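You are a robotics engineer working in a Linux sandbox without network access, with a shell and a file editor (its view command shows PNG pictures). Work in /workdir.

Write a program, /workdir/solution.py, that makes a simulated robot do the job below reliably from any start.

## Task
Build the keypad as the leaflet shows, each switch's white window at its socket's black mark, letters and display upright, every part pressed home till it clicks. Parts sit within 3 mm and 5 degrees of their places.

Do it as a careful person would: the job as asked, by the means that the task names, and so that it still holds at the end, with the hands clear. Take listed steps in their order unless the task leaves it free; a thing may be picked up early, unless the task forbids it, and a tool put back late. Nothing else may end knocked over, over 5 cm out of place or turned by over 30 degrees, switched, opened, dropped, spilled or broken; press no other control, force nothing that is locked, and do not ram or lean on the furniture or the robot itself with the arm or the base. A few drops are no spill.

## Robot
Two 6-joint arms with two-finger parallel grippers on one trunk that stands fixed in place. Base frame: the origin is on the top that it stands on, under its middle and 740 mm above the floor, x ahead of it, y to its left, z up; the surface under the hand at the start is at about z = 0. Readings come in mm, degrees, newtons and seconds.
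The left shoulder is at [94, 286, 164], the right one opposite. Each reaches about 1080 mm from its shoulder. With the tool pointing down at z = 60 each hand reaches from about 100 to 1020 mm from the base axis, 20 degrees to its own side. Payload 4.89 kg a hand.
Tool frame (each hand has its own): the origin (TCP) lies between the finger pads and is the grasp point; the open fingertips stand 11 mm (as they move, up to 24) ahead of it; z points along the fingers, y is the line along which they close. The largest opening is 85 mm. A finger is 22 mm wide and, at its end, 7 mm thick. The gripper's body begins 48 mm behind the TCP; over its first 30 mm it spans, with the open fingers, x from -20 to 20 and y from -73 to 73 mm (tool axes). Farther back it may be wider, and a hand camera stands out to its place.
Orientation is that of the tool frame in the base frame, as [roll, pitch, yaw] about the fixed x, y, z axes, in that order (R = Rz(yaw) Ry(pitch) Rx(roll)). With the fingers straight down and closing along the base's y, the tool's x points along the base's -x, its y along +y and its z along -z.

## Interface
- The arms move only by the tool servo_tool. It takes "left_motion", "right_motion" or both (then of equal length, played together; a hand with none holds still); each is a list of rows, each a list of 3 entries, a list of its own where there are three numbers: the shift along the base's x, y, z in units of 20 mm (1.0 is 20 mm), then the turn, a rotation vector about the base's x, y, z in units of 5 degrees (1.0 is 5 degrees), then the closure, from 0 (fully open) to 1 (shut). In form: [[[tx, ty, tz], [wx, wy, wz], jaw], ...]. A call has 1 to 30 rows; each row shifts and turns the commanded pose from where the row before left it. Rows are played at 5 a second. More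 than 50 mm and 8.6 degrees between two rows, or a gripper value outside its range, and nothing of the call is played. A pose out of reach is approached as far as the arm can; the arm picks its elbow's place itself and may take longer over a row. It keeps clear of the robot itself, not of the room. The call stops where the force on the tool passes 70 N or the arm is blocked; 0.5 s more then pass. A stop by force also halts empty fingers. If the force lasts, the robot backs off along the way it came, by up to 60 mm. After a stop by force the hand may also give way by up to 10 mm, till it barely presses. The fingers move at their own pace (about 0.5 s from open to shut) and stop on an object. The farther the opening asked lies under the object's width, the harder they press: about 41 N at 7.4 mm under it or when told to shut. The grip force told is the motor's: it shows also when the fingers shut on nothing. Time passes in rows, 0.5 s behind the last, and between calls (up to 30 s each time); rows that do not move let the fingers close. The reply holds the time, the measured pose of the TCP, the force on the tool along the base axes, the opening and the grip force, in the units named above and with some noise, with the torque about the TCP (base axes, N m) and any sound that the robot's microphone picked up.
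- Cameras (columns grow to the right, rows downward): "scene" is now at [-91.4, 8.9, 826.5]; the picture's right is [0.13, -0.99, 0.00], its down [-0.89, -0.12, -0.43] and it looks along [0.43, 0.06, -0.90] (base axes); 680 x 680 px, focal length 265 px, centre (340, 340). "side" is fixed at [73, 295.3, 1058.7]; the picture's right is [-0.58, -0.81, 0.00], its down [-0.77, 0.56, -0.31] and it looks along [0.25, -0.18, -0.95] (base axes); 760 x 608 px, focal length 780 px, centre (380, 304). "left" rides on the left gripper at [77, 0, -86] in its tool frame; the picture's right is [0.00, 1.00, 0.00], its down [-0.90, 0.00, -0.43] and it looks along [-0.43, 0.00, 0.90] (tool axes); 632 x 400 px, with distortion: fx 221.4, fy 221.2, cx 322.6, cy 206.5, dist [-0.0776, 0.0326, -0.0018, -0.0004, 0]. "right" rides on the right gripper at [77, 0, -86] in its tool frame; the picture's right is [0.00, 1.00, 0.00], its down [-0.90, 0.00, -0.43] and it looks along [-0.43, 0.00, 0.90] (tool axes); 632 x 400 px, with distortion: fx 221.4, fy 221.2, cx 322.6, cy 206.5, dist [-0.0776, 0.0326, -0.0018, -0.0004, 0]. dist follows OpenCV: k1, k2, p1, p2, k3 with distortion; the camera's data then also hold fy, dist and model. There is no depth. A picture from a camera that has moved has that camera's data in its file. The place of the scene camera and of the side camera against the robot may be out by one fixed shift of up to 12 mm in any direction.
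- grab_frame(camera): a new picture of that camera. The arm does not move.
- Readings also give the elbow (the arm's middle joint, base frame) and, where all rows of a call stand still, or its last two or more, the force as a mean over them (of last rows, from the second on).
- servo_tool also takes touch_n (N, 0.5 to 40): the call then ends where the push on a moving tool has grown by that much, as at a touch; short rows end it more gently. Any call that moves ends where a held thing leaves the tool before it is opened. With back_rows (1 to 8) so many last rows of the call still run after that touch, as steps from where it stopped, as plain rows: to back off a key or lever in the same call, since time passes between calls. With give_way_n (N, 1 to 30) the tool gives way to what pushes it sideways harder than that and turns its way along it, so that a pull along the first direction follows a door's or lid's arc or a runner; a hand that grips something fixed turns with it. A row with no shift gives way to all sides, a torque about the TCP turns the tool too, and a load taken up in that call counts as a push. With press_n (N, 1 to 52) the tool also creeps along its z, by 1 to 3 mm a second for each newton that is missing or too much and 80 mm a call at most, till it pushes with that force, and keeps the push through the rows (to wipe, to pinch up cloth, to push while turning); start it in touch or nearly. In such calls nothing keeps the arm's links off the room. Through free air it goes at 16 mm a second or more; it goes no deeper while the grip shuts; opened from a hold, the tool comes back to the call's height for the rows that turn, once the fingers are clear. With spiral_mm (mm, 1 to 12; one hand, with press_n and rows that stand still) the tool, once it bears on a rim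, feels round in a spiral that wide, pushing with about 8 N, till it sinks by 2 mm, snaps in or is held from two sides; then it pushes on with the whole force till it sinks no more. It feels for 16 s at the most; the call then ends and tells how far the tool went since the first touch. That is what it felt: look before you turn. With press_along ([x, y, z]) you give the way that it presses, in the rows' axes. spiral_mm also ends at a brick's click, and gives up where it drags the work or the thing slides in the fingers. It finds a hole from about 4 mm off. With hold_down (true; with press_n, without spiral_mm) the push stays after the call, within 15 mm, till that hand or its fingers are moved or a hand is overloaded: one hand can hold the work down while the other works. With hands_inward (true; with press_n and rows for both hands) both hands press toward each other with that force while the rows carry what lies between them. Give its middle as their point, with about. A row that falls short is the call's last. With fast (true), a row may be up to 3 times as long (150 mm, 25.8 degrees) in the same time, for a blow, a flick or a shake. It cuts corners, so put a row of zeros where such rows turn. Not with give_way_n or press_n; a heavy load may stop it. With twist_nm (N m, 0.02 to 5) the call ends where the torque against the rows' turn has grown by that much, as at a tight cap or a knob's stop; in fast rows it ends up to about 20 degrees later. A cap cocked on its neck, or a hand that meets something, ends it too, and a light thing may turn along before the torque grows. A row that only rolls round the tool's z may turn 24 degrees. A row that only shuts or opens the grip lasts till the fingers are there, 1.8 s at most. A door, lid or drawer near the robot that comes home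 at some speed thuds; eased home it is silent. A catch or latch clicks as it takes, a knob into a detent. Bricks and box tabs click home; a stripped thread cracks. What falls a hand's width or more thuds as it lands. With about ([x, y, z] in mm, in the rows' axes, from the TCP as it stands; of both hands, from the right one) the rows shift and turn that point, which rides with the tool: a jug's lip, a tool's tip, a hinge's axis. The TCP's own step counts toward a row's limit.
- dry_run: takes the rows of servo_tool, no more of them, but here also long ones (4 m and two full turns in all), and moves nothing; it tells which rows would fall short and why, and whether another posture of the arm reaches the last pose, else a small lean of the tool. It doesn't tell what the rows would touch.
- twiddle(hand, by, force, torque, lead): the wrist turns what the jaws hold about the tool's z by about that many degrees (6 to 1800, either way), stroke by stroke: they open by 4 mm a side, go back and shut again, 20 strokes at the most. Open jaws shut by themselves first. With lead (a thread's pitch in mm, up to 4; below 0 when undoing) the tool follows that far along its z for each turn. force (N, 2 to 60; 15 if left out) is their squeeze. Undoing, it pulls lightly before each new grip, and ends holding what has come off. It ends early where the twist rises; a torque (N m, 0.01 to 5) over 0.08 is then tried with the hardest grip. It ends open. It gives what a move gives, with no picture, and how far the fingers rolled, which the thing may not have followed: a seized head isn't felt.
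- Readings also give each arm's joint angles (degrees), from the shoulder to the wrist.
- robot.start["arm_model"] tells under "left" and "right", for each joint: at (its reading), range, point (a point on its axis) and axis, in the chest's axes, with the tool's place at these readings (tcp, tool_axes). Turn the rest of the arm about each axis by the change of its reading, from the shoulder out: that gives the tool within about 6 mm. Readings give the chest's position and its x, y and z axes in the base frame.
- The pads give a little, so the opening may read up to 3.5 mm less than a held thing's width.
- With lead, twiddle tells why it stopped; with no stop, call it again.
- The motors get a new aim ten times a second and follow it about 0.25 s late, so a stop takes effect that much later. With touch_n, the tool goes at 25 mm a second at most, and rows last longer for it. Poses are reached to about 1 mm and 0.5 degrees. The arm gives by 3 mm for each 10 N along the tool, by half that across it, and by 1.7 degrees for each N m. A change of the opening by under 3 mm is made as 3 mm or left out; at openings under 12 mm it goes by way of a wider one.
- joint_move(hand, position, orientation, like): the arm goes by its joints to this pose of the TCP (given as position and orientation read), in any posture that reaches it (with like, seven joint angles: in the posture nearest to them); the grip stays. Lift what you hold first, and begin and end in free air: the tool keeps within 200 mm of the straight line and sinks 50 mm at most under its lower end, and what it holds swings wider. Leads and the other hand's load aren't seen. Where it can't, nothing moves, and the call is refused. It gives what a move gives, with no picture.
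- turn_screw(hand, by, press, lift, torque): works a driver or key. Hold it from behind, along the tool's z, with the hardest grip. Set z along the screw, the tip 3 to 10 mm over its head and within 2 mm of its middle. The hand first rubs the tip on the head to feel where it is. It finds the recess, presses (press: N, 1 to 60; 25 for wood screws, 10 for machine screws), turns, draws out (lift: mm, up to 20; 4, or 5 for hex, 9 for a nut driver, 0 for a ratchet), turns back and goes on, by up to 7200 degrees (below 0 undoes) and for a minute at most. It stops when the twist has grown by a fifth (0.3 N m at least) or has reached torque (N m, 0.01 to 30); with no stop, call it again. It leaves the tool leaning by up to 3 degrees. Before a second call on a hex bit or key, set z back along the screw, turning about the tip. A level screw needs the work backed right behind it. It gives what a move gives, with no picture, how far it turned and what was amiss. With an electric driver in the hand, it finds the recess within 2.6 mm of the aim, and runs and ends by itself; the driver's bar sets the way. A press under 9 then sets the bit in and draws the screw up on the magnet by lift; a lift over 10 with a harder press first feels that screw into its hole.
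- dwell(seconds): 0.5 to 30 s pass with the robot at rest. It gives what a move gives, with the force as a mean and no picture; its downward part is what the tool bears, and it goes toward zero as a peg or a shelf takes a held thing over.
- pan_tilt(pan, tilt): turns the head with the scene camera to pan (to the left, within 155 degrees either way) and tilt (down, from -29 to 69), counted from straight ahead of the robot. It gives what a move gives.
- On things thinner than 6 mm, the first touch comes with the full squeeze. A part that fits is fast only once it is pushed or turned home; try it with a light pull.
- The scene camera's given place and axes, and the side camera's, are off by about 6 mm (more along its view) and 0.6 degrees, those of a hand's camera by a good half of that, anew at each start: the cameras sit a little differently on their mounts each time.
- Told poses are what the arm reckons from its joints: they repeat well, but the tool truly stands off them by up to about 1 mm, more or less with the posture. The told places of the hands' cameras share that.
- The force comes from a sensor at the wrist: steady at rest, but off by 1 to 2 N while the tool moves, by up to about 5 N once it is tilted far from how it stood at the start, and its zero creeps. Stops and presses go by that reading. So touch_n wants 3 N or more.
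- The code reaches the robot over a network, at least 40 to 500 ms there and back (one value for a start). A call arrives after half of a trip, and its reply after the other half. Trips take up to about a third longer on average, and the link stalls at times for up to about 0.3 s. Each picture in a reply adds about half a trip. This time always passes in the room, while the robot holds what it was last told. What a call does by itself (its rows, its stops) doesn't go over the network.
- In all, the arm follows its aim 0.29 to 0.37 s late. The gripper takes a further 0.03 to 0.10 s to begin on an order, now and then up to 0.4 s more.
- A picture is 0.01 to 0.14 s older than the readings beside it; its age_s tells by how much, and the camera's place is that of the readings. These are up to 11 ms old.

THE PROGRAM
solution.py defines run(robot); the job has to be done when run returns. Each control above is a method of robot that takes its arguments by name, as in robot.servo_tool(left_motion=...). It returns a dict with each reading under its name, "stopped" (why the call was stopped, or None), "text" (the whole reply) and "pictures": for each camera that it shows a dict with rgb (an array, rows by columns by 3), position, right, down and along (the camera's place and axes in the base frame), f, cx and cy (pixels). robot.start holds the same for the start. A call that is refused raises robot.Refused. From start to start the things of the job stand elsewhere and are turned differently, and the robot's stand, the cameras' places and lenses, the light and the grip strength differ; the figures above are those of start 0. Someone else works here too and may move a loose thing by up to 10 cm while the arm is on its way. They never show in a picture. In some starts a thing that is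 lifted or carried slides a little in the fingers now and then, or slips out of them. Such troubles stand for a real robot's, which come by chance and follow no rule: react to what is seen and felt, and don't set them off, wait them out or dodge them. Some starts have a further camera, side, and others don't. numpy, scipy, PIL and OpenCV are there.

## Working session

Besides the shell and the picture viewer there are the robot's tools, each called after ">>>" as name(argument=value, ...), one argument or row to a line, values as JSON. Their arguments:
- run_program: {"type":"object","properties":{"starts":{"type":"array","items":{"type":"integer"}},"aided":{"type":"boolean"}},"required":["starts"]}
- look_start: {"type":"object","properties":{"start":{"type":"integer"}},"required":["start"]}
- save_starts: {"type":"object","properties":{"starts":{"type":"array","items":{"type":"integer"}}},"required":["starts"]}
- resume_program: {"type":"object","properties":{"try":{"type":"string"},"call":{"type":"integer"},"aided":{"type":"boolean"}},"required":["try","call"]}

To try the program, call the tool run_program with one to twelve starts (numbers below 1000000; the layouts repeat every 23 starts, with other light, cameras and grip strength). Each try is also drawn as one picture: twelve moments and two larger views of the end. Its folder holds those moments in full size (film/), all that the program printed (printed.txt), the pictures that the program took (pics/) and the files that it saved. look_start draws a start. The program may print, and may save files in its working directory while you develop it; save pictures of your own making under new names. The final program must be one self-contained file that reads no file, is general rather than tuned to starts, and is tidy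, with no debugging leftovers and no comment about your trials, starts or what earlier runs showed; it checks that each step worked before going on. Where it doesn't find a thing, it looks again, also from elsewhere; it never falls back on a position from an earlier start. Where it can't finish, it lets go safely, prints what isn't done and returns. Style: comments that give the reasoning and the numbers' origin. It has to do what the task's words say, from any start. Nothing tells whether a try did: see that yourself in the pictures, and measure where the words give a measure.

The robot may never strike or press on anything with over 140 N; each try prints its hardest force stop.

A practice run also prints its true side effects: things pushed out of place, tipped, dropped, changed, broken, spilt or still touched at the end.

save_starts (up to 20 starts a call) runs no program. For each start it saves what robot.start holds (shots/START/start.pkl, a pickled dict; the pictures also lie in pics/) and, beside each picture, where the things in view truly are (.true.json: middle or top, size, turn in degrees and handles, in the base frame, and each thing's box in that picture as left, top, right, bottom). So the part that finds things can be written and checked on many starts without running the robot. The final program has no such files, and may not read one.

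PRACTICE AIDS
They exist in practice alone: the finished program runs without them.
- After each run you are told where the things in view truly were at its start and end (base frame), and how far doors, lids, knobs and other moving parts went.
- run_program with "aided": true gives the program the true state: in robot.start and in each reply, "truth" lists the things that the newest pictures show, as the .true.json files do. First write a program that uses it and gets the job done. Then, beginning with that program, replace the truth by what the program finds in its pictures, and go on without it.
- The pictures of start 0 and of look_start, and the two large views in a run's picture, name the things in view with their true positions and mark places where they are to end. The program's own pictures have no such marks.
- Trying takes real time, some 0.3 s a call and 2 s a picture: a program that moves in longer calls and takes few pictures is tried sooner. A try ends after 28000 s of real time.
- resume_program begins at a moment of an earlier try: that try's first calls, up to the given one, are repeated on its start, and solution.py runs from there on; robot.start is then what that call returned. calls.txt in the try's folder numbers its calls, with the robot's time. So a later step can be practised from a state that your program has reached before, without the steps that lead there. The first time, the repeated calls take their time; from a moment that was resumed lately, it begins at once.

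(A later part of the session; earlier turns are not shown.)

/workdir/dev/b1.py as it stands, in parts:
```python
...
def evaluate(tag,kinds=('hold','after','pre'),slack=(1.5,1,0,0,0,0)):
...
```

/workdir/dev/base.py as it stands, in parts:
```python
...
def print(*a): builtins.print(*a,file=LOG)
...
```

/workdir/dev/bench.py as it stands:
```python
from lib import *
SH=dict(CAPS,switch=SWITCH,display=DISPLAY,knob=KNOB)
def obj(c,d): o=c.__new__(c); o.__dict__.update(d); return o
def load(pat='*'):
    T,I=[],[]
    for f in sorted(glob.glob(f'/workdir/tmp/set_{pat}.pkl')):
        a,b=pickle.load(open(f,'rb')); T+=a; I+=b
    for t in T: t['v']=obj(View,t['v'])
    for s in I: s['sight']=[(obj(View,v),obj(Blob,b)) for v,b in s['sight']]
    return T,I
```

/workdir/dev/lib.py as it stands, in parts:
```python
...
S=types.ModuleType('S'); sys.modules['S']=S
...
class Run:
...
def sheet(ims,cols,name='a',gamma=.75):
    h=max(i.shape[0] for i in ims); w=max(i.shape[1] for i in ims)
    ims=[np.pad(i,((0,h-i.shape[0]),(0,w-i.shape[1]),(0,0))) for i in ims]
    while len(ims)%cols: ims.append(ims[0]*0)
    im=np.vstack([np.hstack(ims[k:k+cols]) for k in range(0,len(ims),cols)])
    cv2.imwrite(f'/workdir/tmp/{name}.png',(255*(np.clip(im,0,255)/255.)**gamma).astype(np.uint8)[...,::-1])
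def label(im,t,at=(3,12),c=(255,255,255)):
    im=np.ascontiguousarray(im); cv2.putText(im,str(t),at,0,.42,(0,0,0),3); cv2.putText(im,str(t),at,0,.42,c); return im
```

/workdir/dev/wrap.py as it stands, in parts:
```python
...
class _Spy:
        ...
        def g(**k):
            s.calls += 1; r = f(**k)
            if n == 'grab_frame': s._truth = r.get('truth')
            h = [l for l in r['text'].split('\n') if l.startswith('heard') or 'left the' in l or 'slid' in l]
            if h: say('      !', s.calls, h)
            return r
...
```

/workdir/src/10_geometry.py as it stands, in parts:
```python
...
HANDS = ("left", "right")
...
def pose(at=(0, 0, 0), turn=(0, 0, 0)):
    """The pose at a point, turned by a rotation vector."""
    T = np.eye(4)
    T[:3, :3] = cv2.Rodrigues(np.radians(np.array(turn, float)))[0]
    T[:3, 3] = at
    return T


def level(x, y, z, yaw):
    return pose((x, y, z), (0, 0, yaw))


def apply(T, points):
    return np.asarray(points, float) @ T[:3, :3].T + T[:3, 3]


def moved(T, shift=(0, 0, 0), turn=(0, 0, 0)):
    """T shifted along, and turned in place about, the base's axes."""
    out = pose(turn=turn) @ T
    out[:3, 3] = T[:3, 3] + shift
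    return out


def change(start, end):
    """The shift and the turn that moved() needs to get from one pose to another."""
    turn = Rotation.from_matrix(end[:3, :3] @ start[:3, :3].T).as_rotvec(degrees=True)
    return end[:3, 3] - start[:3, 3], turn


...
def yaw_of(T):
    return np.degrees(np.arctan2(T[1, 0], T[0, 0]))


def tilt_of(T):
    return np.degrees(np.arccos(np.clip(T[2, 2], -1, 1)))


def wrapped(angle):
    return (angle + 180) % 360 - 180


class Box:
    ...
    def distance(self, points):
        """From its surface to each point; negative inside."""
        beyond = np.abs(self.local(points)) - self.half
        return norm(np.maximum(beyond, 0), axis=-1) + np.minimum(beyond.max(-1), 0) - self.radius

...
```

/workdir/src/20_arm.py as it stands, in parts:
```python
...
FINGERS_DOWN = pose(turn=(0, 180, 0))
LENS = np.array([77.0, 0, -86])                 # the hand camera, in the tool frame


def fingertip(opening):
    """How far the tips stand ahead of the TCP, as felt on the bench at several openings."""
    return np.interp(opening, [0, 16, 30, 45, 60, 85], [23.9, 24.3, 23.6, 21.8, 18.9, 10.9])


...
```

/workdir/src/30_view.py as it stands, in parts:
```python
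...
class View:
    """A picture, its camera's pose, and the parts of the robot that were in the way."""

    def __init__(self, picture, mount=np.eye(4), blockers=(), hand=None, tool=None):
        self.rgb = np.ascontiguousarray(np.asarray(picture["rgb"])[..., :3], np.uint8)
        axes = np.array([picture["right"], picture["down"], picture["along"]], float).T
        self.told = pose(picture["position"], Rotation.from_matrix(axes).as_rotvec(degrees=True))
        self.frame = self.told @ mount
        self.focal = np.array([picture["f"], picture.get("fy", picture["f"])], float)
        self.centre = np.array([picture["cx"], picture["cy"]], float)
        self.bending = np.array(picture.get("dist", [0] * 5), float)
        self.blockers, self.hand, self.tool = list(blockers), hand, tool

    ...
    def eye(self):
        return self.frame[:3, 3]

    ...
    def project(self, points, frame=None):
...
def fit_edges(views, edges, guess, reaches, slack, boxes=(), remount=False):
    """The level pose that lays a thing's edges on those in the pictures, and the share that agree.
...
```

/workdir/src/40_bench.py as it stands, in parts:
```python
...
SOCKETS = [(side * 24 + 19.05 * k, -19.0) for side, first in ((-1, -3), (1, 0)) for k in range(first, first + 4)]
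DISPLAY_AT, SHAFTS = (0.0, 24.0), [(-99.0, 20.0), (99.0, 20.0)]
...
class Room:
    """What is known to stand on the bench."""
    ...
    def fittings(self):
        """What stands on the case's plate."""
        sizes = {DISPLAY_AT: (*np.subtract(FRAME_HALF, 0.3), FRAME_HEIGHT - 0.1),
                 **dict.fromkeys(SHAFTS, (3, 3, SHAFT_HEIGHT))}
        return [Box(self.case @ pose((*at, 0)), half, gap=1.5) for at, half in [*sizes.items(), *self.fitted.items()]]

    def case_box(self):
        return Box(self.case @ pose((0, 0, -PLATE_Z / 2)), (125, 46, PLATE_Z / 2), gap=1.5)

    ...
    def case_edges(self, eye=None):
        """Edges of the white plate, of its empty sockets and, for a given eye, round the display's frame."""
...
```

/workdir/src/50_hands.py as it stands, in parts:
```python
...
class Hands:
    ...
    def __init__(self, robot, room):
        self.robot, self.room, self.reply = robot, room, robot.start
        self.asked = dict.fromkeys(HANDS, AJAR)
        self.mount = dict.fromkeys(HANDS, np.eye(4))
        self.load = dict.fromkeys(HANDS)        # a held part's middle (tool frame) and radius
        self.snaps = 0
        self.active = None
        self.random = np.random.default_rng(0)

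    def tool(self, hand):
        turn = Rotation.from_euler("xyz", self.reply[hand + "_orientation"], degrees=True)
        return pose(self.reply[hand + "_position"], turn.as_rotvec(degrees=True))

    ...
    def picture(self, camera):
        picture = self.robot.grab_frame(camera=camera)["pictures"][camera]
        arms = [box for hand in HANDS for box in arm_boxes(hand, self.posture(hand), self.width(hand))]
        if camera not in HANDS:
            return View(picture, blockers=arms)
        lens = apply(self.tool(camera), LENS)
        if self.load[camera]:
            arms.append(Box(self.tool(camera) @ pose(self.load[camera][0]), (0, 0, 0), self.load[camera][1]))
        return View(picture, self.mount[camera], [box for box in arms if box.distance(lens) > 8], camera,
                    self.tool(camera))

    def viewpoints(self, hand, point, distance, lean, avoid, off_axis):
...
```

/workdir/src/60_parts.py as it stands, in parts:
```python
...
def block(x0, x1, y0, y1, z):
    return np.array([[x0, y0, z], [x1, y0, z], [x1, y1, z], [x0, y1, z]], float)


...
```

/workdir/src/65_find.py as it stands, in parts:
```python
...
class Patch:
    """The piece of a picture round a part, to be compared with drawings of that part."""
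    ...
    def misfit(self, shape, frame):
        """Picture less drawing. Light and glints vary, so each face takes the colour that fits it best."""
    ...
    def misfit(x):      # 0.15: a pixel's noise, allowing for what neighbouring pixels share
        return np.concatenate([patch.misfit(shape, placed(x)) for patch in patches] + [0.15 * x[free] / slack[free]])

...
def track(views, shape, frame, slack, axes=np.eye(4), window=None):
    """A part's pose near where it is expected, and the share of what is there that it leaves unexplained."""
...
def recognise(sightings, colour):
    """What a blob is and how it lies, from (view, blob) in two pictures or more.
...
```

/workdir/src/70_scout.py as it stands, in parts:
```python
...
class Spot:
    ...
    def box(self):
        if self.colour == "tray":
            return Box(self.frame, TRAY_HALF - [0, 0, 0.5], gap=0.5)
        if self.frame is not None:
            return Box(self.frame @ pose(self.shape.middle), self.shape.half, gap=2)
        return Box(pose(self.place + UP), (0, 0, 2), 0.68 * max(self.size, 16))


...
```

```bash
cd /workdir/dev; python - <<'E'
from lib import *
CAM=pose((76.75,0,-86.08))@pose(turn=(0,-25.48,0))@pose(turn=(0,0,90))
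for nm in [g.split('/')[-1] for g in sorted(glob.glob('../runs/019*')+glob.glob('../runs/020*'))]:
    r=Run(nm)
    for hand in HANDS:
        A=[];Y=[]
        for d in r.d['views']:
            if d['hand']!=hand: continue
            A.append(np.c_[d['tool'][:3,:3],np.eye(3)]); Y.append(d['told'][:3,3]-d['tool'][:3,3])
        A=np.vstack(A);Y=np.concatenate(Y); x=np.linalg.lstsq(A,Y,rcond=None)[0]
        print(nm,hand,len(Y)//3,x,(A@x-Y).reshape(-1,3).std(0))
r=Run('020_start71')
for i,d in enumerate(r.d['views']):
    if d['hand']=='right': print(i,apply(inv(d['tool']),d['told'][:3,3]))
E
```

```text
019_start46 left 95 [ 76.85   0.02 -86.13  -0.17   0.06  -0.02] [0.17 0.17 0.17]
019_start46 right 99 [ 76.78   0.01 -86.09  -0.28  -0.09  -0.35] [0.16 0.17 0.14]
019_start49 left 95 [ 76.82   0.   -86.14  -0.21  -0.05   0.05] [0.17 0.14 0.15]
019_start49 right 92 [ 76.79  -0.01 -86.09  -0.27  -0.44  -0.6 ] [0.19 0.17 0.16]
019_start51 left 77 [ 76.79  -0.06 -86.17  -0.07   0.15  -0.02] [0.17 0.18 0.19]
019_start51 right 94 [ 76.78  -0.01 -86.23  -0.28   0.1   -0.56] [0.19 0.17 0.17]
020_start70 left 174 [ 76.82   0.01 -86.16   0.07   0.13  -0.  ] [0.16 0.15 0.16]
020_start70 right 136 [ 76.79   0.03 -86.13  -0.06   0.31  -0.35] [0.17 0.17 0.17]
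020_start71 left 77 [ 76.81  -0.01 -86.22  -0.12   0.2   -0.1 ] [0.15 0.19 0.18]
020_start71 right 25 [ 75.11   0.01 -82.44  -0.41   0.18  -0.48] [0.13 0.18 0.18]
020_start73 left 78 [ 76.59   0.   -85.67   0.14   0.16   0.03] [0.17 0.17 0.19]
020_start73 right 159 [ 76.83   0.01 -86.16  -0.08   0.42  -0.57] [0.16 0.16 0.16]
020_start78 left 91 [ 76.83  -0.01 -86.12  -0.11   0.26   0.02] [0.16 0.14 0.17]
020_start78 right 97 [ 76.76  -0.01 -86.19  -0.44   0.2   -0.71] [0.15 0.18 0.17]
020_start79 left 74 [ 76.77  -0.03 -86.13  -0.15  -0.17   0.03] [0.21 0.18 0.15]
020_start79 right 108 [ 76.55  -0.03 -85.75   0.02  -0.51  -0.62] [0.2  0.19 0.19]
020_start80 left 148 [ 76.76  -0.02 -86.14   0.16  -0.1    0.01] [0.21 0.19 0.17]
020_start80 right 84 [ 76.77   0.01 -86.15   0.42   0.09  -0.54] [0.19 0.2  0.16]
020_start82 left 79 [ 76.8    0.02 -86.27  -0.2    0.04  -0.08] [0.2  0.2  0.16]
020_start82 right 113 [ 76.76   0.02 -86.17  -0.35  -0.2   -0.51] [0.21 0.18 0.19]
020_start83 left 98 [ 76.79  -0.01 -86.21   0.1    0.15  -0.04] [0.21 0.19 0.17]
020_start83 right 77 [ 76.79  -0.03 -86.    -0.05   0.33  -0.29] [0.16 0.2  0.2 ]
15 [ 75.32  -0.1  -81.85]
16 [ 75.59   0.03 -82.44]
17 [ 75.43   0.3  -82.16]
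18 [ 74.61  -0.1  -81.96]
19 [ 74.96   0.27 -82.05]
20 [ 75.04   0.29 -82.09]
21 [ 74.95  -0.2  -81.74]
22 [ 74.74   0.43 -81.85]
23 [ 74.48   0.28 -81.51]
24 [ 74.76   0.55 -82.01]
25 [ 74.52  -0.21 -82.15]
26 [ 75.42   0.38 -81.86]
27 [ 75.13   0.56 -82.16]
28 [ 74.97  -0.36 -82.16]
85 [ 75.66  -0.1  -82.  ]
86 [ 75.56   0.18 -82.06]
87 [ 75.55  -0.11 -81.91]
88 [ 74.85   0.24 -81.77]
89 [ 74.46   0.59 -82.13]
97 [ 75.4    0.55 -81.98]
98 [ 75.01  -0.06 -81.72]
99 [ 74.45   0.11 -81.9 ]
100 [ 75.03   0.13 -81.89]
101 [ 74.87   0.23 -82.03]
102 [ 75.53  -0.23 -81.81]
```

```bash
cd /workdir/dev; python - <<'E'
from lib import *
import json
CAM=pose((76.8,0,-86.15))@pose(turn=(0,-25.48,0))@pose(turn=(0,0,90))
for nm in [g.split('/')[-1] for g in sorted(glob.glob('../runs/019*')+glob.glob('../runs/020*'))]:
    r=Run(nm)
    for hand in HANDS:
        A=[];Y=[];B=[];Z=[]
        for d in r.d['views']:
            if d['hand']!=hand: continue
            t=d['told']@inv(CAM); s,a=change(d['tool'],t)
            A.append(np.c_[d['tool'][:3,:3],np.eye(3)]); Y.append(a); B.append(np.c_[np.eye(3),d['told'][:3,2]]); Z.append(s)
        A=np.vstack(A);Y=np.concatenate(Y); x=np.linalg.lstsq(A,Y,rcond=None)[0]
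        B=np.vstack(B);Z=np.concatenate(Z); y=np.linalg.lstsq(B,Z,rcond=None)[0]
        print(nm,hand,'rot',x,'pos',y,(B@y-Z).reshape(-1,3).std(0),'mount',*change(np.eye(4),r.d['mount'][hand]))
E
```

```text
019_start46 left rot [ 0.   -0.01  0.02  0.03  0.03  0.04] pos [-0.2   0.1  -0.08 -0.05] [0.17 0.17 0.17] mount [ 2.27 -3.08  0.78] [-0.47  0.02  0.13]
019_start46 right rot [ 0.01 -0.   -0.    0.03  0.03  0.02] pos [-0.32 -0.05 -0.34  0.06] [0.16 0.17 0.14] mount [ 0.35 -2.63  3.62] [-0.36 -0.22  0.05]
019_start49 left rot [ 0.   -0.    0.02  0.02  0.02 -0.08] pos [-0.21 -0.06  0.02 -0.01] [0.19 0.17 0.15] mount [ 2.54  1.5  -5.42] [-0.03 -0.   -0.28]
019_start49 right rot [-0.01  0.   -0.01  0.02  0.02 -0.12] pos [-0.29 -0.4  -0.63  0.04] [0.21 0.19 0.15] mount [-4.35 -0.79 -1.63] [ 0.13 -0.26  0.06]
019_start51 left rot [ 0.01 -0.    0.01  0.11  0.01  0.05] pos [-0.09  0.29  0.02  0.01] [0.17 0.17 0.21] mount [ 3.27  2.09 -0.82] [-0.02 -0.34 -0.16]
019_start51 right rot [-0.01 -0.   -0.02  0.1   0.01  0.02] pos [-0.31  0.24 -0.44 -0.  ] [0.18 0.17 0.19] mount [0.72 0.03 4.99] [-0.13 -0.16  0.17]
020_start70 left rot [ 0.   -0.   -0.    0.05 -0.11  0.02] pos [ 0.22  0.2  -0.02 -0.02] [0.16 0.16 0.2 ] mount [ 1.5   0.36 -6.97] [-0.22 -0.19 -0.08]
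020_start70 right rot [ 0.    0.    0.01  0.06 -0.11  0.03] pos [ 0.11  0.41 -0.34  0.02] [0.18 0.17 0.19] mount [-0.4  -2.04 -3.7 ] [-0.3  -0.08 -0.25]
020_start71 left rot [ 0.   -0.01  0.01  0.01 -0.03  0.01] pos [-0.09  0.21 -0.04 -0.04] [0.15 0.18 0.17] mount [-0.73 -0.43 -2.03] [ 0.09 -0.23  0.31]
020_start71 right rot [-0.    0.01 -0.01  0.01 -0.03  0.01] pos [-0.38  0.19 -0.6   3.97] [0.14 0.19 0.2 ] mount [ -3.75  -0.33 -10.95] [-0.18 -0.08 -0.15]
020_start73 left rot [-0.   -0.   -0.   -0.04  0.    0.04] pos [0.14 0.11 0.03 0.52] [0.16 0.17 0.19] mount [ 3.1  -3.16 -8.94] [-0.02  0.   -0.03]
020_start73 right rot [-0.   -0.01 -0.   -0.05 -0.    0.05] pos [-0.08  0.36 -0.59 -0.03] [0.17 0.16 0.16] mount [ 2.41  0.15 -4.78] [ 0.34 -0.08  0.  ]
020_start78 left rot [-0.   -0.01 -0.02  0.05  0.04 -0.07] pos [-0.14  0.32 -0.   -0.02] [0.17 0.15 0.16] mount [ 0.85 -1.19 -1.28] [-0.04  0.21  0.01]
020_start78 right rot [ 0.   -0.01  0.01  0.05  0.03 -0.04] pos [-0.45  0.27 -0.61  0.05] [0.17 0.18 0.18] mount [0.67 1.09 4.42] [ 0.08  0.16 -0.23]
020_start79 left rot [-0.    0.01 -0.01  0.08  0.01  0.05] pos [-0.16 -0.04  0.04  0.05] [0.2  0.17 0.15] mount [-0.55 -0.47 -1.93] [-0.26  0.22  0.03]
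020_start79 right rot [0.   0.01 0.02 0.08 0.01 0.08] pos [ 0.02 -0.44 -0.59  0.5 ] [0.19 0.18 0.18] mount [-3.19 -1.48 -8.92] [-0.55  0.06  0.04]
020_start80 left rot [-0.    0.01 -0.01  0.    0.02 -0.01] pos [ 0.13 -0.1   0.02  0.03] [0.18 0.18 0.17] mount [-3.    3.93 -1.31] [-0.05  0.18  0.03]
020_start80 right rot [-0.    0.   -0.01  0.    0.01 -0.02] pos [ 0.41  0.1  -0.52  0.03] [0.17 0.17 0.16] mount [-1.35  0.53 -0.88] [0.43 0.17 0.05]
020_start82 left rot [-0.    0.01  0.01 -0.04 -0.05 -0.02] pos [-0.11 -0.03 -0.04 -0.06] [0.18 0.17 0.16] mount [ 1.11 -4.18  6.54] [ 0.13 -0.09  0.04]
020_start82 right rot [ 0.    0.01 -0.01 -0.05 -0.05 -0.05] pos [-0.27 -0.28 -0.48  0.02] [0.19 0.15 0.2 ] mount [-3.48 -1.09 -4.99] [0.15 0.34 0.11]
020_start83 left rot [0.01 0.   0.01 0.   0.02 0.06] pos [ 0.07  0.15  0.01 -0.02] [0.19 0.17 0.16] mount [0.99 2.67 8.28] [ 0.23 -0.27  0.11]
020_start83 right rot [-0.01  0.    0.   -0.01  0.02  0.06] pos [-0.1   0.34 -0.39  0.05] [0.17 0.18 0.19] mount [1.21 0.36 5.64] [-0.17  0.36 -0.08]
```

```bash
cd /workdir; python - <<'E'
import re
def sub(f,a,b):
    s=open(f).read(); assert s.count(a)==1,(f,a,s.count(a)); open(f,'w').write(s.replace(a,b))
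sub('src/20_arm.py','''LENS = np.array([77.0, 0, -86])                 # the hand camera, in the tool frame
''','''LENS = np.array([76.8, 0, -86.15])              # the hand camera in the tool frame, as the robot tells it
CAMERA = pose(LENS, (0, -25.48, 0)) @ level(0, 0, 0, 90)
''')
sub('src/50_hands.py','''        self.load = dict''','''        self.bias = dict.fromkeys(HANDS, np.zeros(3))
        self.gaps = dict.fromkeys(HANDS, np.diag([0.3, 0.3, 0.3, 0.05, 0])[:4])     # see tool_of
        self.load = dict''')
sub('src/50_hands.py','''        return pose(self.reply[hand + "_position"], turn''','''        return pose(self.reply[hand + "_position"] + self.bias[hand], turn''')
sub('src/50_hands.py','''        return View(picture, self.mount[camera], [box for box in arms if box.distance(lens) > 8], camera,
                    self.tool(camera))
''','''        view = View(picture, self.mount[camera], [box for box in arms if box.distance(lens) > 8], camera)
        view.tool = self.tool_of(view)
        return view

    def tool_of(self, view):
        """The tool's pose that goes with a hand camera's.

        The tool's readings differ from it by a steady fraction of a millimetre, and the camera may be
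        set forward along its axis. Both are fitted to all pictures so far; the first rows of gaps
        say that both are likely small.
        """
        hand, along, tool = view.hand, view.told[:3, 2], view.told @ inv(CAMERA)
        gaps = np.vstack([self.gaps[hand], np.c_[np.eye(3), along, tool[:3, 3] - self.reply[hand + "_position"]]])
        fit = np.linalg.lstsq(gaps[:, :4], gaps[:, 4], rcond=None)[0]
        self.gaps[hand], self.bias[hand] = gaps, fit[:3]
        return moved(tool, -fit[3] * along)
''')
sub('src/30_view.py','blockers=(), hand=None, tool=None):','blockers=(), hand=None):')
sub('src/30_view.py','self.blockers, self.hand, self.tool = list(blockers), hand, tool','self.blockers, self.hand = list(blockers), hand\n        self.tool = None        # the pose of the hand that bears the camera')
E
cd dev; cat > b2.py <<'E'
"""in-hand benchmark with the tool pose derived from the camera"""
from bench import *
import collections,time
T,I=load()
fits={}
for run in set(t['run'] for t in T):
    r=Run(run)
    for hand in HANDS:
        B=[];Z=[]
        for d in r.d['views']:
            if d['hand']==hand: B.append(np.c_[np.eye(3),d['told'][:3,2]]); Z.append((d['told']@inv(CAMERA))[:3,3]-d['tool'][:3,3])
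        fits[run,hand]=np.linalg.lstsq(np.vstack(B),np.concatenate(Z),rcond=None)[0]
for t in T:
    v=t['v']; f=fits[t['run'],v.hand]; new=moved(v.told@inv(CAMERA),-f[3]*v.told[:3,2])
    if t['kind']=='hold':
        hold=inv(v.tool)@t['F']; t['F']=new@hold; t['biasx']=(new[:3,:3].T@f[:3])
    v.tool=new
import b1; b1.T=T
if __name__=='__main__':
    for st,ex in (([(.01,.01,.01)]*4,1e4),([(0.1, 0.3, 1), (0.1, 1, 1), (0.1, 0.2, 0.2), (0.1, 0.3, 1)],10)):
        Patch.STIFF,Patch.EXTRA=st,ex; t0=time.time(); b1.evaluate(st); print(time.time()-t0)
E
python b2.py
```

```text
## [(0.01, 0.01, 0.01), (0.01, 0.01, 0.01), (0.01, 0.01, 0.01), (0.01, 0.01, 0.01)] {'pre': [0.04, 0.1, 0.17], 'hold': [0.02, 0.09, 0.49], 'after': [0.07, 0.14, 0.24]}
switch  hold mean +0.15 sd0.52 rms0.48 | within -0.00 sd0.30 rms0.56 y -0.02 sd0.19 rms0.26 | after x +0.24 sd0.44 rms0.47
cap     hold mean -0.23 sd0.45 rms0.45 | within +0.01 sd0.18 rms0.26 y +0.00 sd0.16 rms0.16 | after x +0.81 sd0.36 rms0.97
display hold mean -0.25 sd0.71 rms0.80 | within -0.00 sd0.20 rms0.19 y -0.16 sd0.27 rms0.21 | after x +1.85 sd0.44 rms0.37
knob    hold mean -0.33 sd0.62 rms0.59 | within -0.00 sd0.26 rms0.36 y -0.04 sd0.15 rms0.21 | after x +0.14 sd0.66 rms0.81
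pre x +0.40 sd0.50 rms0.66 y -0.03 sd0.39 rms0.48 max [1.63 1.79 1.79 4.24]
41.031773805618286
## [(0.1, 0.3, 1), (0.1, 1, 1), (0.1, 0.2, 0.2), (0.1, 0.3, 1)] {'pre': [0.04, 0.09, 0.17], 'hold': [0.02, 0.08, 0.46], 'after': [0.07, 0.14, 0.28]}
switch  hold mean +0.16 sd0.52 rms0.48 | within +0.00 sd0.32 rms0.56 y -0.01 sd0.18 rms0.24 | after x +0.17 sd0.44 rms0.50
cap     hold mean -0.25 sd0.45 rms0.45 | within +0.02 sd0.19 rms0.26 y +0.00 sd0.17 rms0.18 | after x +0.81 sd0.34 rms1.00
display hold mean -0.19 sd0.67 rms0.80 | within -0.04 sd0.14 rms0.17 y -0.13 sd0.25 rms0.20 | after x +1.55 sd0.23 rms0.30
knob    hold mean -0.33 sd0.57 rms0.60 | within -0.01 sd0.22 rms0.24 y +0.00 sd0.19 rms0.21 | after x +0.04 sd0.32 rms0.70
pre x +0.38 sd0.50 rms0.65 y -0.05 sd0.46 rms0.49 max [1.57 1.78 1.87 4.14]
37.51126575469971
```

```bash
cd /workdir/dev; cat > b3.py <<'E'
from b2 import *
G=collections.defaultdict(list)
for t in T:
    if t['kind']=='hold': G[t['run'],t['grp']].append(t)
runs={}; out=collections.defaultdict(list)
for (run,g),ts in G.items():
    if len(ts)<3: continue
    t=ts[2]; sh=SH[t['n']]
    if not t['t'] or abs(t['t']['tilt'])>4 or tilt_of(t['F'])>4: continue
    if run not in runs: runs={run:Run(run)}
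    full=runs[run][t['i']]; room=Room(); room.case=full.case; room.fitted=dict(full.fitted)
    if room.case_box().distance(t['F'][:3,3])>60: continue
    c,share,_=fit_edges([full],room.case_edges(full.eye),room.case,(4,2.5,2),(5,5,1,3),room.fittings())
    tc=[x for x in full.truth if 'case' in x['name'] or 'keypad' in x['name']]
    if share<.6 or not tc: continue
    tc=tc[0]; C=level(*tc['centre'][:2],21.9,tc['yaw'])
    at=min(SOCKETS+[DISPLAY_AT]+SHAFTS,key=lambda a:norm(apply(c,(*a,0))[:2]-t['F'][:2,3]))
    v=t['v']; R=v.tool[:3,:3].T
    true=t['t']['centre']-apply(C,(*at,0))
    hold=inv(v.tool)@t['F']; old=apply(t['F'],sh.middle)
    hold[[0,2],3]-=ts[0]['biasx'][[0,2]]; F=v.tool@hold
    def fit(t):
        v=t['v']; half=v.width/2-1; w=v.project(apply(v.tool,block(-40,40,-half,half,fingertip(2*half))))
        f,un=S.track([v],sh,v.tool@hold,(1.5,1,0,0,0,0),v.tool,w); return inv(v.tool)@f
    H=[fit(x) for x in ts[:3]]
    e=lambda h: R@(true-(apply(v.tool@h,sh.middle)-apply(c,(*at,0))))
    out[sh.kind].append(np.r_[e(hold),e(H[2])[:2],np.mean([e(h)[0] for h in H]),R@(apply(C,(*at,0))-apply(c,(*at,0))),c[2,3]-21.9])
pickle.dump(dict(out),open('../tmp/b3.pkl','wb'))
for k,a in out.items():
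    a=np.array(a); print(k,len(a)); print('  med',np.median(a,0)); print('  mad',1.48*np.median(abs(a-np.median(a,0)),0)); print('  sd ',a.std(0))
    for w in (0,.3,.5,.7,1): print('   w',w,round(((1-w)*a[:,0]+w*a[:,5]).std(),2),end='')
    print()
print(tc,t['t'])
E
python b3.py
```

```text
switch 66
  med [-0.42 -0.08  0.24 -0.68 -0.11 -0.5  -0.18  0.05 -0.13 -0.13]
  mad [0.52 0.37 0.37 0.86 0.39 0.58 0.55 0.52 0.2  0.2 ]
  sd  [0.49 0.38 0.39 1.06 0.45 0.59 0.55 0.5  0.23 0.23]
   w 0 0.49   w 0.3 0.47   w 0.5 0.49   w 0.7 0.52   w 1 0.59
display 7
  med [-0.19 -0.2  -0.06 -0.59 -0.24 -0.48  0.01  0.24  0.1   0.1 ]
  mad [0.37 0.45 0.5  0.58 0.47 0.54 0.55 0.39 0.2  0.18]
  sd  [0.42 0.49 0.65 0.52 0.46 0.51 0.57 0.57 0.5  0.51]
   w 0 0.42   w 0.3 0.4   w 0.5 0.41   w 0.7 0.44   w 1 0.51
cap 39
  med [-0.73 -0.07  0.23 -0.38 -0.12 -0.66  0.27  0.19  0.02  0.02]
  mad [0.7  0.49 0.38 0.8  0.45 0.61 0.43 0.69 0.24 0.24]
  sd  [0.56 0.42 0.36 0.73 0.48 0.59 0.55 0.55 0.25 0.24]
   w 0 0.56   w 0.3 0.55   w 0.5 0.55   w 0.7 0.56   w 1 0.59
{'name': 'keypad case', 'centre': [334.0, 105.0, 18.0], 'size': [250.0, 92.0, 35.0], 'yaw': -177.0, 'tilt': 0, 'foot_top_z': [0.0, 35.0]} None
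```

```bash
cd /workdir/dev; cat > b4.py <<'E'
from b2 import *
out=collections.defaultdict(list)
for t in T:
    if t['kind']!='pre' or not t['t'] or t['t']['tilt']>3: continue
    v,sh,F=t['v'],SH[t['n']],t['F']
    f,un=S.track([v],sh,F,(1.5,1.5,0,0,0,0 if sh.round else 3)); R=v.tool[:3,:3].T
    m=apply(f,sh.middle)
    out[sh.kind,F[2,3]>3].append(np.r_[R@(m-t['t']['centre']),(R@(apply(F,sh.middle)-t['t']['centre']))[:2],(R@(m-apply(F,sh.middle)))[:2]]); out[sh.kind,'t']=t['t']
for k,a in out.items():
    if k[1]=='t': print(a); continue
    a=np.array(a); print(k,len(a),'med',np.median(a,0),'mad',1.48*np.median(abs(a-np.median(a,0)),0))
E
python b4.py
```

```text
('switch', np.False_) 73 med [ 0.33 -0.09 -0.1   0.    0.07  0.44 -0.14] mad [0.39 0.54 0.   0.35 0.62 0.25 0.21]
{'name': 'key switch', 'centre': [344.0, 384.0, 9.0], 'size': [16.0, 16.0, 18.0], 'yaw': 10.0, 'tilt': 0, 'foot_top_z': [0.0, 18.0]}
('switch', np.True_) 13 med [ 0.35 -0.07 -0.1  -0.08  0.06  0.35 -0.14] mad [0.78 0.35 0.   0.34 0.17 0.39 0.31]
('display', np.False_) 7 med [ 0.53 -0.02  0.    0.21 -0.33  0.25 -0.12] mad [0.42 0.43 0.   0.37 0.73 0.32 0.26]
{'name': 'score display', 'centre': [317.0, 19.0, 6.0], 'size': [40.0, 20.0, 12.0], 'yaw': -20.0, 'tilt': 0, 'foot_top_z': [0.0, 12.0]}
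('cap', np.False_) 42 med [ 0.42  0.04 -0.06  0.07  0.13  0.47 -0.02] mad [0.6  0.39 0.   0.55 0.42 0.2  0.22]
{'name': 'tall keycap', 'centre': [232.0, -71.0, 6.0], 'size': [18.0, 18.0, 12.0], 'yaw': -143.0, 'tilt': 0, 'foot_top_z': [0.0, 12.0]}
```

```bash
cd /workdir/dev; python - <<'E'
import re,glob,numpy as np,collections
np.set_printoptions(precision=2,suppress=True)
Z=collections.defaultdict(list)
for d in sorted(glob.glob('../runs/019*')+glob.glob('../runs/020*')):
    z=[]
    for l in open(d+'/log.txt'):
        s=l.split()
        if s and s[0]=='seen':
            p=np.array(re.findall(r'\[([^\]]*)\]',l)[0].split(),float); tilt=float(l.split('tilt')[1].split()[0])
            if tilt<5 and abs(p[2])<3: Z[s[2]].append(p[2]); z.append(p[2])
    print(d[-7:],np.round(np.mean(z),2),np.round(np.std(z),2))
for k,a in Z.items(): print(k,len(a),np.median(a),np.std(a).round(2))
E
grep -h "calibrated" ../runs/020*/log.txt | cut -c1-80 | head -8; grep -h -A3 "tried" ../runs/020_start83/log.txt | head -60
```

```text
start46 -0.45 0.25
start49 -0.44 0.38
start51 -0.38 0.25
start70 -0.71 0.31
start71 -0.16 0.22
start73 -0.63 0.22
start78 -0.41 0.27
start79 -0.56 0.29
start80 -0.39 0.27
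start82 -0.34 0.2
start83 -0.3 0.26
switch 74 -0.4 0.32
display 7 -0.4 0.4
cap 74 -0.5 0.25
knob 34 -0.45 0.31
left calibrated [345.   14.8  21.9] 92.71 1.0 [ 1.5  0.4 -7. ] [-0.2 -0.2 -0.1]
right calibrated [346.   14.3  21.9] 92.79 1.0 [-0.4 -2.  -3.7] [-0.3 -0.1 -0.2]
left calibrated [338.3  50.3  21.9] -90.14 0.99 [-0.7 -0.4 -2. ] [ 0.1 -0.2  0.3
right calibrated [338.9  49.4  21.9] -89.95 0.85 [ -3.7  -0.3 -10.9] [-0.2 -0.1 
left calibrated [283.5 169.1  21.9] 9.56 1.0 [ 3.1 -3.2 -8.9] [-0.  0. -0.]
right calibrated [284.4 168.6  21.9] 9.7 1.0 [ 2.4  0.2 -4.8] [ 0.3 -0.1  0. ]
left calibrated [297.   94.8  21.9] -57.93 0.99 [ 0.8 -1.2 -1.3] [-0.   0.2  0. 
right calibrated [296.4  94.6  21.9] -57.9 0.99 [0.7 1.1 4.4] [ 0.1  0.2 -0.2]
  tried [0. 0.] [0.3 0.1] h 1.36
    push [ 0.3 -0.1 -0.1] [-0.5  0.3  4.8] 14.3 0
    push [ 0.3  0.  -0.2] [-2.4 -1.2  9.9] 14.3 0
    push [ 0.2 -0.2 -0.3] [-0.9  1.6 14.4] 14.3 0
--
  tried [0. 0.] [0.6 0.3] h 0.85
    push [-0.1 -0.2 -0.1] [1.1 0.  4.4] 14.3 0
    push [ 0.2 -0.2 -0.2] [-1.7  1.  10.3] 14.3 0
    push [ 0.2 -0.2 -0.3] [-1.3  1.8 15.2] 14.3 0
--
  tried [0. 0.] [ 0.1 -0.3] h 1.98
    push [0.1 0.  0. ] [-0.6 -0.9  4.3] 14.3 0
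    push [ 0.3  0.1 -0.1] [-1.4 -2.3  8.9] 14.3 0
    push [ 0.3  0.  -0.2] [-0.6 -0.8 12.5] 14.3 0
--
  tried [0. 0.] [ 0.  -0.1] h 1.25
    push [ 0.5 -0.3 -0.1] [-1.3  0.8  5.6] 14.3 0
    push [ 0.5 -0.4 -0.2] [-0.9  2.3 10.2] 14.3 0
    push [ 0.5 -0.3 -0.2] [-1.6  0.2 15.4] 14.3 0
--
  tried [0. 0.] [-0.1  0.3] h 1.09
    push [ 0.  -0.2 -0.1] [-1.3  0.5  5.5] 14.3 0
    push [ 0.  -0.4 -0.2] [-3.   1.1 11.2] 14.3 0
    push [-0.1 -0.3 -0.3] [-1.8 -0.4 16.1] 14.3 0
--
  tried [0. 0.] [-0.2  0.3] h 1.46
    push [ 0.  -0.1 -0.1] [-1.2  1.   5.4] 14.3 0
    push [ 0.  -0.3 -0.2] [-2.6  1.7 11.5] 14.3 0
    push [ 0.  -0.3 -0.3] [-4.3  0.1 17.1] 14.3 0
--
  tried [0. 0.] [0.1 0.4] h 1.54
    push [ 0.2 -0.2 -0.1] [-0.9  0.5  4.6] 14.3 0
    push [ 0.2 -0.2 -0.1] [-2.4 -1.5 10.3] 14.3 0
    push [ 0.2 -0.4 -0.2] [-4.4  2.7 16.8] 14.3 0
--
  tried [0. 0.] [-0.1 -0.1] h 1.46
    push [ 0.   0.2 -0.1] [-0.9 -1.8  3.8] 14.3 0
    push [ 0.1 -0.1 -0.2] [-2.5  1.  10.2] 14.3 0
      ! 487 ['heard: snap']
--
  tried [0. 0.] [0.  0.1] h 1.36
    push [ 0.1 -0.1 -0.1] [-0.9  0.4  5.1] 20.0 0
    push [ 0.1 -0.3 -0.1] [-3.   1.7 10.7] 20.0 0
    push [ 0.2 -0.1 -0.2] [-3.8 -0.2 16. ] 20.0 0
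--
  tried [0. 0.] [-0.2  0.2] h 0.93
    push [ 0.1  0.  -0.1] [-0.8 -1.1  4. ] 17.2 0
    push [ 0.3  0.1 -0.2] [-1.4 -2.1  8.3] 17.2 0
    push [ 0.2  0.1 -0.3] [-0.5 -2.7 12.6] 17.2 0
--
  tried [0. 0.] [-0.1  0.2] h 1.34
    push [ 0.   0.  -0.1] [-0.8 -0.6  4.1] 17.2 0
    push [ 0.   0.  -0.2] [-1.6 -2.   8.8] 17.2 0
    push [-0.2  0.  -0.3] [-0.2 -2.7 13. ] 17.2 0
--
  tried [0. 0.] [0.2 0.4] h 1.8
    push [-0.1  0.  -1.1] [-0.8 -0.2  3.6] 17.2 0
    push [ 0.   0.  -1.1] [-4.3  0.3  9.4] 17.2 0
    push [-0.1 -0.1 -1.2] [-3.8  1.6 14. ] 17.2 0
--
```

```bash
cd /workdir/dev; cat > tried.py <<'E'
import re,glob,numpy as np,collections,sys
np.set_printoptions(precision=1,suppress=True,linewidth=220)
Z=collections.defaultdict(list)
for d in sorted(sum((glob.glob(f'../runs/{p}*') for p in sys.argv[1:]),[])):
    for l in open(d+'/log.txt'):
        s=l.split()
        if not s: continue
        if s[0]=='==': kind=s[s.index('t')-1]; n=0
        if s[0]=='tried':
            r=np.array(re.findall(r'\[([^\]]*)\]',l)[1].split(),float); Z[kind].append((*r,float(s[-1]),n)); n+=1
for k,a in Z.items():
    a=np.array(a); print(k,len(a),'h',np.sort(a[:,2])[::max(1,len(a)//40)])
    th={'switch':3.3,'cap':2.35,'display':2.15,'knob':6}[k]
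    f=a[a[:,3]==0]; print('  first hit',(f[:,2]<th).mean().round(2),'later hits x',np.sort(a[(a[:,3]>0)&(a[:,2]<th),0]),'y',np.sort(a[(a[:,3]>0)&(a[:,2]<th),1]))
E
python tried.py 019 020
```

```text
switch 76 h [0.8 0.9 1.1 1.2 1.2 1.2 1.3 1.3 1.3 1.3 1.3 1.3 1.4 1.4 1.4 1.4 1.4 1.5 1.5 1.5 1.5 1.5 1.5 1.5 1.6 1.6 1.6 1.6 1.6 1.6 1.7 1.8 1.8 1.8 1.8 1.8 1.8 1.8 2.  2.1 2.2 2.9 3.  3.3 3.5 3.7 3.8 3.8 3.9 4.1 4.3 4.4 5.  5.2
 5.5 5.5 5.7 5.8 5.9 5.9 5.9 6.  6.  6.2 6.2 6.4 6.4 6.4 6.6 6.7 6.8 6.8 6.9 6.9 7.  8. ]
  first hit 0.83 later hits x [0.6 0.7 0.7 0.9 1. ] y [-0.5  0.  -0.   0.1  0.3]
display 15 h [1.4 1.4 1.6 2.5 2.6 2.6 2.7 2.7 2.8 2.8 2.8 2.8 3.  4.3 4.5]
  first hit 0.75 later hits x [] y []
cap 27 h [0.3 0.3 0.4 0.4 0.6 0.9 1.  1.1 1.1 1.1 1.2 1.2 1.2 1.2 1.3 1.3 1.4 1.4 1.5 1.5 1.6 1.8 1.8 2.  2.4 3.1 3.3]
  first hit 0.96 later hits x [-0.1] y [0.1]
knob 7 h [1.8 2.1 2.3 2.3 2.4 2.5 9.9]
  first hit 0.83 later hits x [0.2] y [-0.6]
```

```bash
cd /workdir/dev; cat > b5.py <<'E'
from b2 import *
ims=[];res=[]
for t in T:
    if t['kind']!='pre' or not t['t']: continue
    v,sh,F=t['v'],SH[t['n']],t['F']
    f,un=S.track([v],sh,F,(1.5,1.5,0,0,0,0 if sh.round else 3)); R=v.tool[:3,:3].T
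    res.append((norm(change(F,f)[0]),t,f,un,S.track.debug[0]))
res.sort(key=lambda r:-r[0])
def show(p,a):
    im=np.zeros((p.size.prod(),3)); im[p.shown]=a; return cv2.resize(np.clip(im.reshape(*p.size[::-1],3)*220,0,255).astype(np.uint8),(200,200),interpolation=cv2.INTER_NEAREST)
for d,t,f,un,p in res[:5]:
    p.misfit(SH[t['n']],f); print(t['run'],t['i'],round(d,1),round(un,2),t['t']['tilt'],apply(t['F'],SH[t['n']].middle)-t['t']['centre'],apply(f,SH[t['n']].middle)-t['t']['centre'])
    ims+=[label(cv2.resize(t['v'].rgb[30:110,30:110],(200,200),interpolation=cv2.INTER_CUBIC),f"{t['run'][-2:]}:{t['i']}"),show(p,p.image),show(p,p.behind),show(p,p.drawing)]
sheet(ims,4)
E
python b5.py
```

```text
020_start70 131 7.1 0.15 144 [0.48 0.75 0.69] [ 2.   -5.27  0.69]
020_start70 136 6.4 0.14 144 [-0.52  0.14  0.73] [ 1.41 -5.99  0.73]
020_start70 110 1.7 0.04 0 [-0.77 -0.34  0.1 ] [ 0.86 -0.07  0.1 ]
020_start70 124 1.6 0.03 0 [-0.63  0.75  0.1 ] [0.89 0.34 0.1 ]
020_start70 83 1.5 0.1 77 [0.32 0.16 0.15] [ 0.43 -1.32  0.15]
```

View /workdir/tmp/a.png

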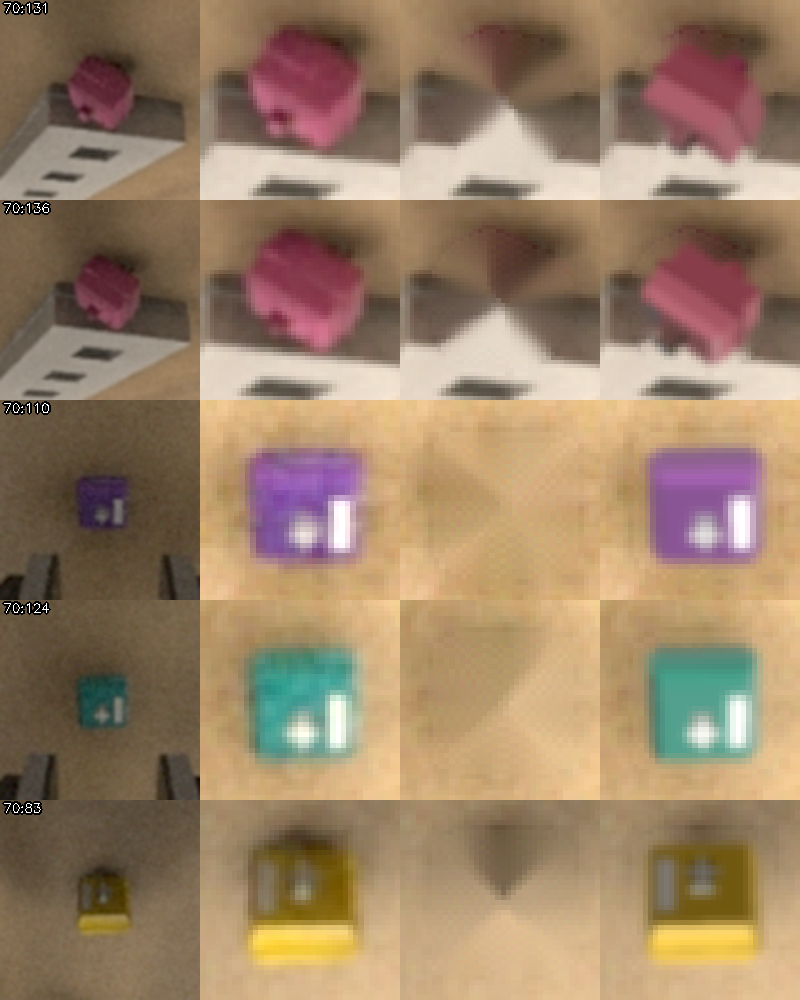

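```bash
cd /workdir/dev; cat > b6.py <<'E'
"""recognition benchmark"""
from bench import *
import collections,time,sys
from multiprocessing import Pool
T,I=load(sys.argv[1] if len(sys.argv)>1 else '*')
KIND={'key switch':'switch','score display':'display'}
def kind(t): return KIND.get(t['name'],'cap' if 'cap' in t['name'] else 'knob')
def one(k):
    s=I[k]; sh,f,un,lead=S.recognise(s['sight'],s['colour']); t=s['t']
    dy=0 if sh.round or t['tilt']>10 else wrapped(yaw_of(f)-t['yaw'])
    return k,sh.kind,kind(t),tilt_of(f),t['tilt'],dy,un,lead,norm(apply(f,sh.middle)-t['centre']),S.recognise.debug[1]
def evaluate(ks,show=True):
    with Pool(2) as p: R=p.map(one,ks)
    bad=[r for r in R if r[1]!=r[2] or abs(r[3]-r[4])>12 or abs(r[5])>10]
    ok=[r for r in R if r not in bad]
    print(len(R),'wrong',len(bad),'low lead',sum(r[7]<.25 for r in ok),'un',np.percentile([r[6] for r in ok],[50,95,100]),'tipped leads',np.sort([r[7] for r in ok if r[4]>10]))
    for r in R:
        if show and (r in bad or r[7]<.25 or r[6]>.2): s=I[r[0]]; print('  ','BAD' if r in bad else 'ok ',r[0],s['run'][-7:],s['i'],s['colour'],r[1],r[2],np.array(r[3:9]),r[9])
    return R
if __name__=='__main__':
    t0=time.time(); print(len(I),sum(s['t']['tilt']>10 for s in I))
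    evaluate([k for k,s in enumerate(I) if s['t']['tilt']>10 or k%3==0]); print(time.time()-t0)
E
OMP_NUM_THREADS=1 python b6.py
```

```text
178 23
74 wrong 3 low lead 11 un [0.04 0.11 0.14] tipped leads [0.06 0.07 0.08 0.12 0.14 0.16 0.18 0.2  0.21 0.26 0.33 0.53 2.24 2.73 2.83 2.87 3.48 4.48 5.44 7.13]
   ok  33 start49 122 pink cap cap [0.37 0.   0.24 0.07 0.21 1.21] [('cap', 0, np.float64(1.0)), ('cap', 1, np.float64(1.35)), ('cap', 0, np.float64(1.39)), ('switch', 8, np.float64(3.5)), ('switch', 10, np.float64(3.48))]
   ok  57 start70 42 red switch switch [33.52 32.    0.    0.09  0.12  3.22] [('switch', 32, np.float64(1.0)), ('switch', 34, np.float64(1.23)), ('switch', 29, np.float64(1.65)), ('switch', 140, np.float64(1.7)), ('switch', 141, np.float64(1.75))]
   ok  64 start70 81 yellow switch switch [75.81 77.    0.    0.07  0.08  1.34] [('switch', 77, np.float64(1.0)), ('switch', 102, np.float64(1.08)), ('switch', 76, np.float64(1.01)), ('switch', 103, np.float64(1.13)), ('switch', 77, np.float64(1.48))]
   ok  72 start70 130 pink switch switch [145.13 144.     0.     0.09   0.2    1.05] [('switch', 145, np.float64(1.0)), ('switch', 145, np.float64(1.01)), ('switch', 146, np.float64(1.03)), ('switch', 40, np.float64(1.23)), ('switch', 40, np.float64(1.2))]
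   ok  73 start70 133 pink switch switch [145.9  144.     0.     0.14   0.18   1.01] [('switch', 146, np.float64(1.0)), ('switch', 145, np.float64(1.02)), ('switch', 36, np.float64(1.18)), ('switch', 144, np.float64(1.06)), ('switch', 109, np.float64(1.48))]
   ok  74 start70 134 pink switch switch [144.94 144.     0.     0.12   0.06   0.86] [('switch', 37, np.float64(1.06)), ('switch', 145, np.float64(1.03)), ('switch', 37, np.float64(1.08)), ('switch', 142, np.float64(1.0)), ('switch', 143, np.float64(1.01))]
   BAD 75 start70 135 pink switch switch [ 38.21 144.     0.     0.1    0.04   1.42] [('switch', 149, np.float64(1.04)), ('switch', 148, np.float64(1.05)), ('switch', 148, np.float64(1.1)), ('switch', 40, np.float64(1.0)), ('switch', 40, np.float64(1.06))]
   ok  76 start70 138 pink switch switch [147.56 144.     0.     0.13   0.16   1.15] [('switch', 148, np.float64(1.01)), ('switch', 147, np.float64(1.0)), ('switch', 145, np.float64(1.08)), ('switch', 35, np.float64(1.16)), ('switch', 35, np.float64(1.2))]
   ok  77 start70 139 pink switch switch [148.77 144.     0.     0.13   0.07   1.06] [('switch', 36, np.float64(1.07)), ('switch', 148, np.float64(1.02)), ('switch', 38, np.float64(1.17)), ('switch', 35, np.float64(1.08)), ('switch', 147, np.float64(1.0))]
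   BAD 78 start70 140 pink switch switch [ 38.62 144.     0.     0.11   0.03   1.17] [('switch', 146, np.float64(1.03)), ('switch', 146, np.float64(1.04)), ('switch', 148, np.float64(1.08)), ('switch', 39, np.float64(1.0)), ('switch', 40, np.float64(1.06))]
   ok  79 start70 146 pink switch switch [140.81 144.     0.     0.09   0.14   1.05] [('switch', 145, np.float64(1.0)), ('switch', 144, np.float64(1.0)), ('switch', 147, np.float64(1.03)), ('switch', 84, np.float64(1.14)), ('switch', 84, np.float64(1.16))]
   BAD 81 start70 148 pink switch switch [ 38.18 144.     0.     0.09   0.04   0.94] [('switch', 139, np.float64(1.04)), ('switch', 140, np.float64(1.04)), ('switch', 141, np.float64(1.16)), ('switch', 37, np.float64(1.0)), ('switch', 38, np.float64(1.06))]
   ok  93 start71 84 teal switch switch [ 0.37  0.   -1.47  0.09  0.22  0.44] [('switch', 1, np.float64(1.0)), ('switch', 2, np.float64(1.39)), ('switch', 1, np.float64(1.63)), ('switch', 21, np.float64(2.11)), ('switch', 98, np.float64(2.64))]
   ok  132 start78 79 teal switch switch [76.23 77.    0.    0.04  0.21  0.74] [('switch', 75, np.float64(1.0)), ('switch', 75, np.float64(1.26)), ('switch', 75, np.float64(1.24)), ('switch', 108, np.float64(1.21)), ('switch', 105, np.float64(1.24))]
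113.89365220069885
```

```bash
cd /workdir/dev; cat > b7.py <<'E'
from b6 import *
ims=[]
def show(p,a):
    im=np.zeros((p.size.prod(),3)); im[p.shown]=a; return cv2.resize(np.clip(im.reshape(*p.size[::-1],3)*220,0,255).astype(np.uint8),(160,160),interpolation=cv2.INTER_NEAREST)
for k in map(int,sys.argv[2:]):
    s=I[k]; sh,f,un,lead=S.recognise(s['sight'],s['colour'])
    for p in S.recognise.debug[0]:
        p.misfit(sh,f); ims+=[label(show(p,p.image),f"{k} true {s['t']['tilt']}"),show(p,p.behind),label(show(p,p.drawing),f"{tilt_of(f):.0f} un{un:.2f} L{lead:.2f}")]
sheet(ims,6,gamma=1)
E
python b7.py '*' 75 81 57 64 132 33
```

```text
(no output)
```

View /workdir/tmp/a.png

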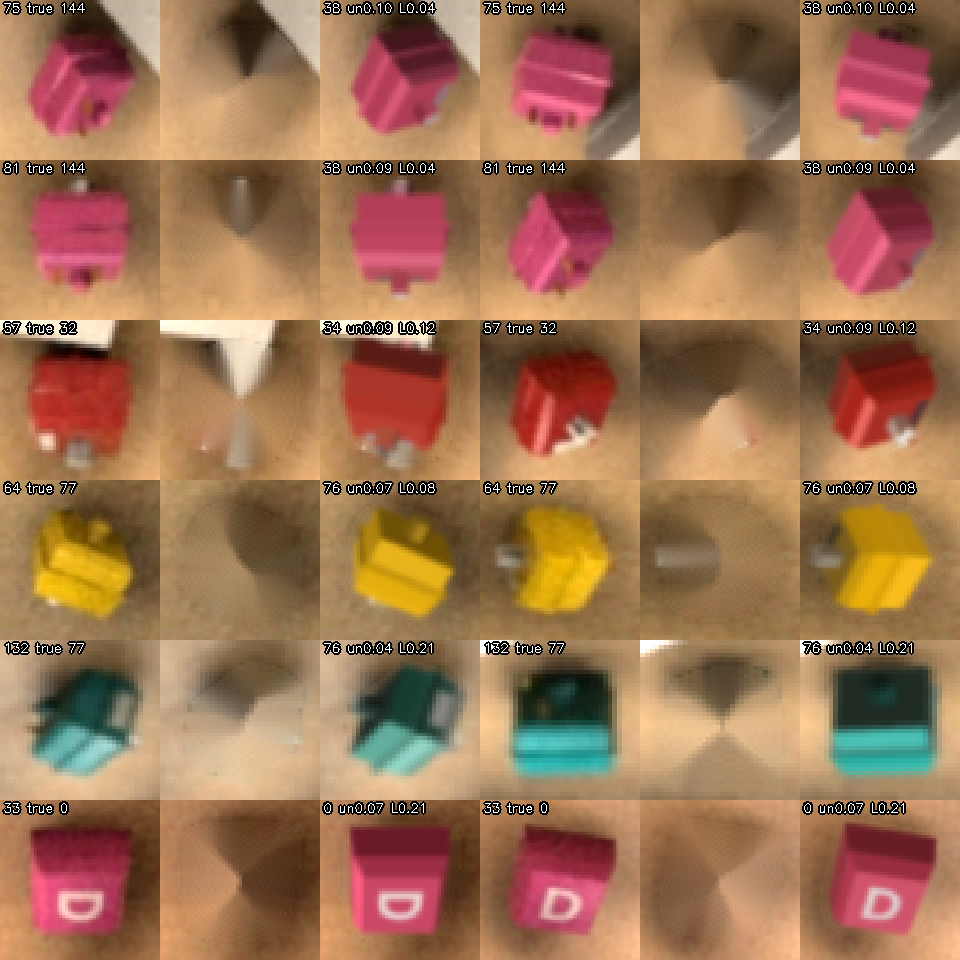

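```bash
cd /workdir/dev; cat > x.py <<'E'
from b6 import *
ims=[]
for k in (72,73,74,75,76,77,78,79,80,81,132,64):
    s=I[k]
    for v,b in s['sight']:
        c=v.project(b.place).astype(int); R=26
        ims.append(label(cv2.resize(v.rgb[c[1]-R:c[1]+R,c[0]-R:c[0]+R],(208,208),interpolation=cv2.INTER_CUBIC),f"{k} {s['t']['tilt']}"))
sheet(ims,6,gamma=.6)
E
python x.py
```

```text
(no output)
```

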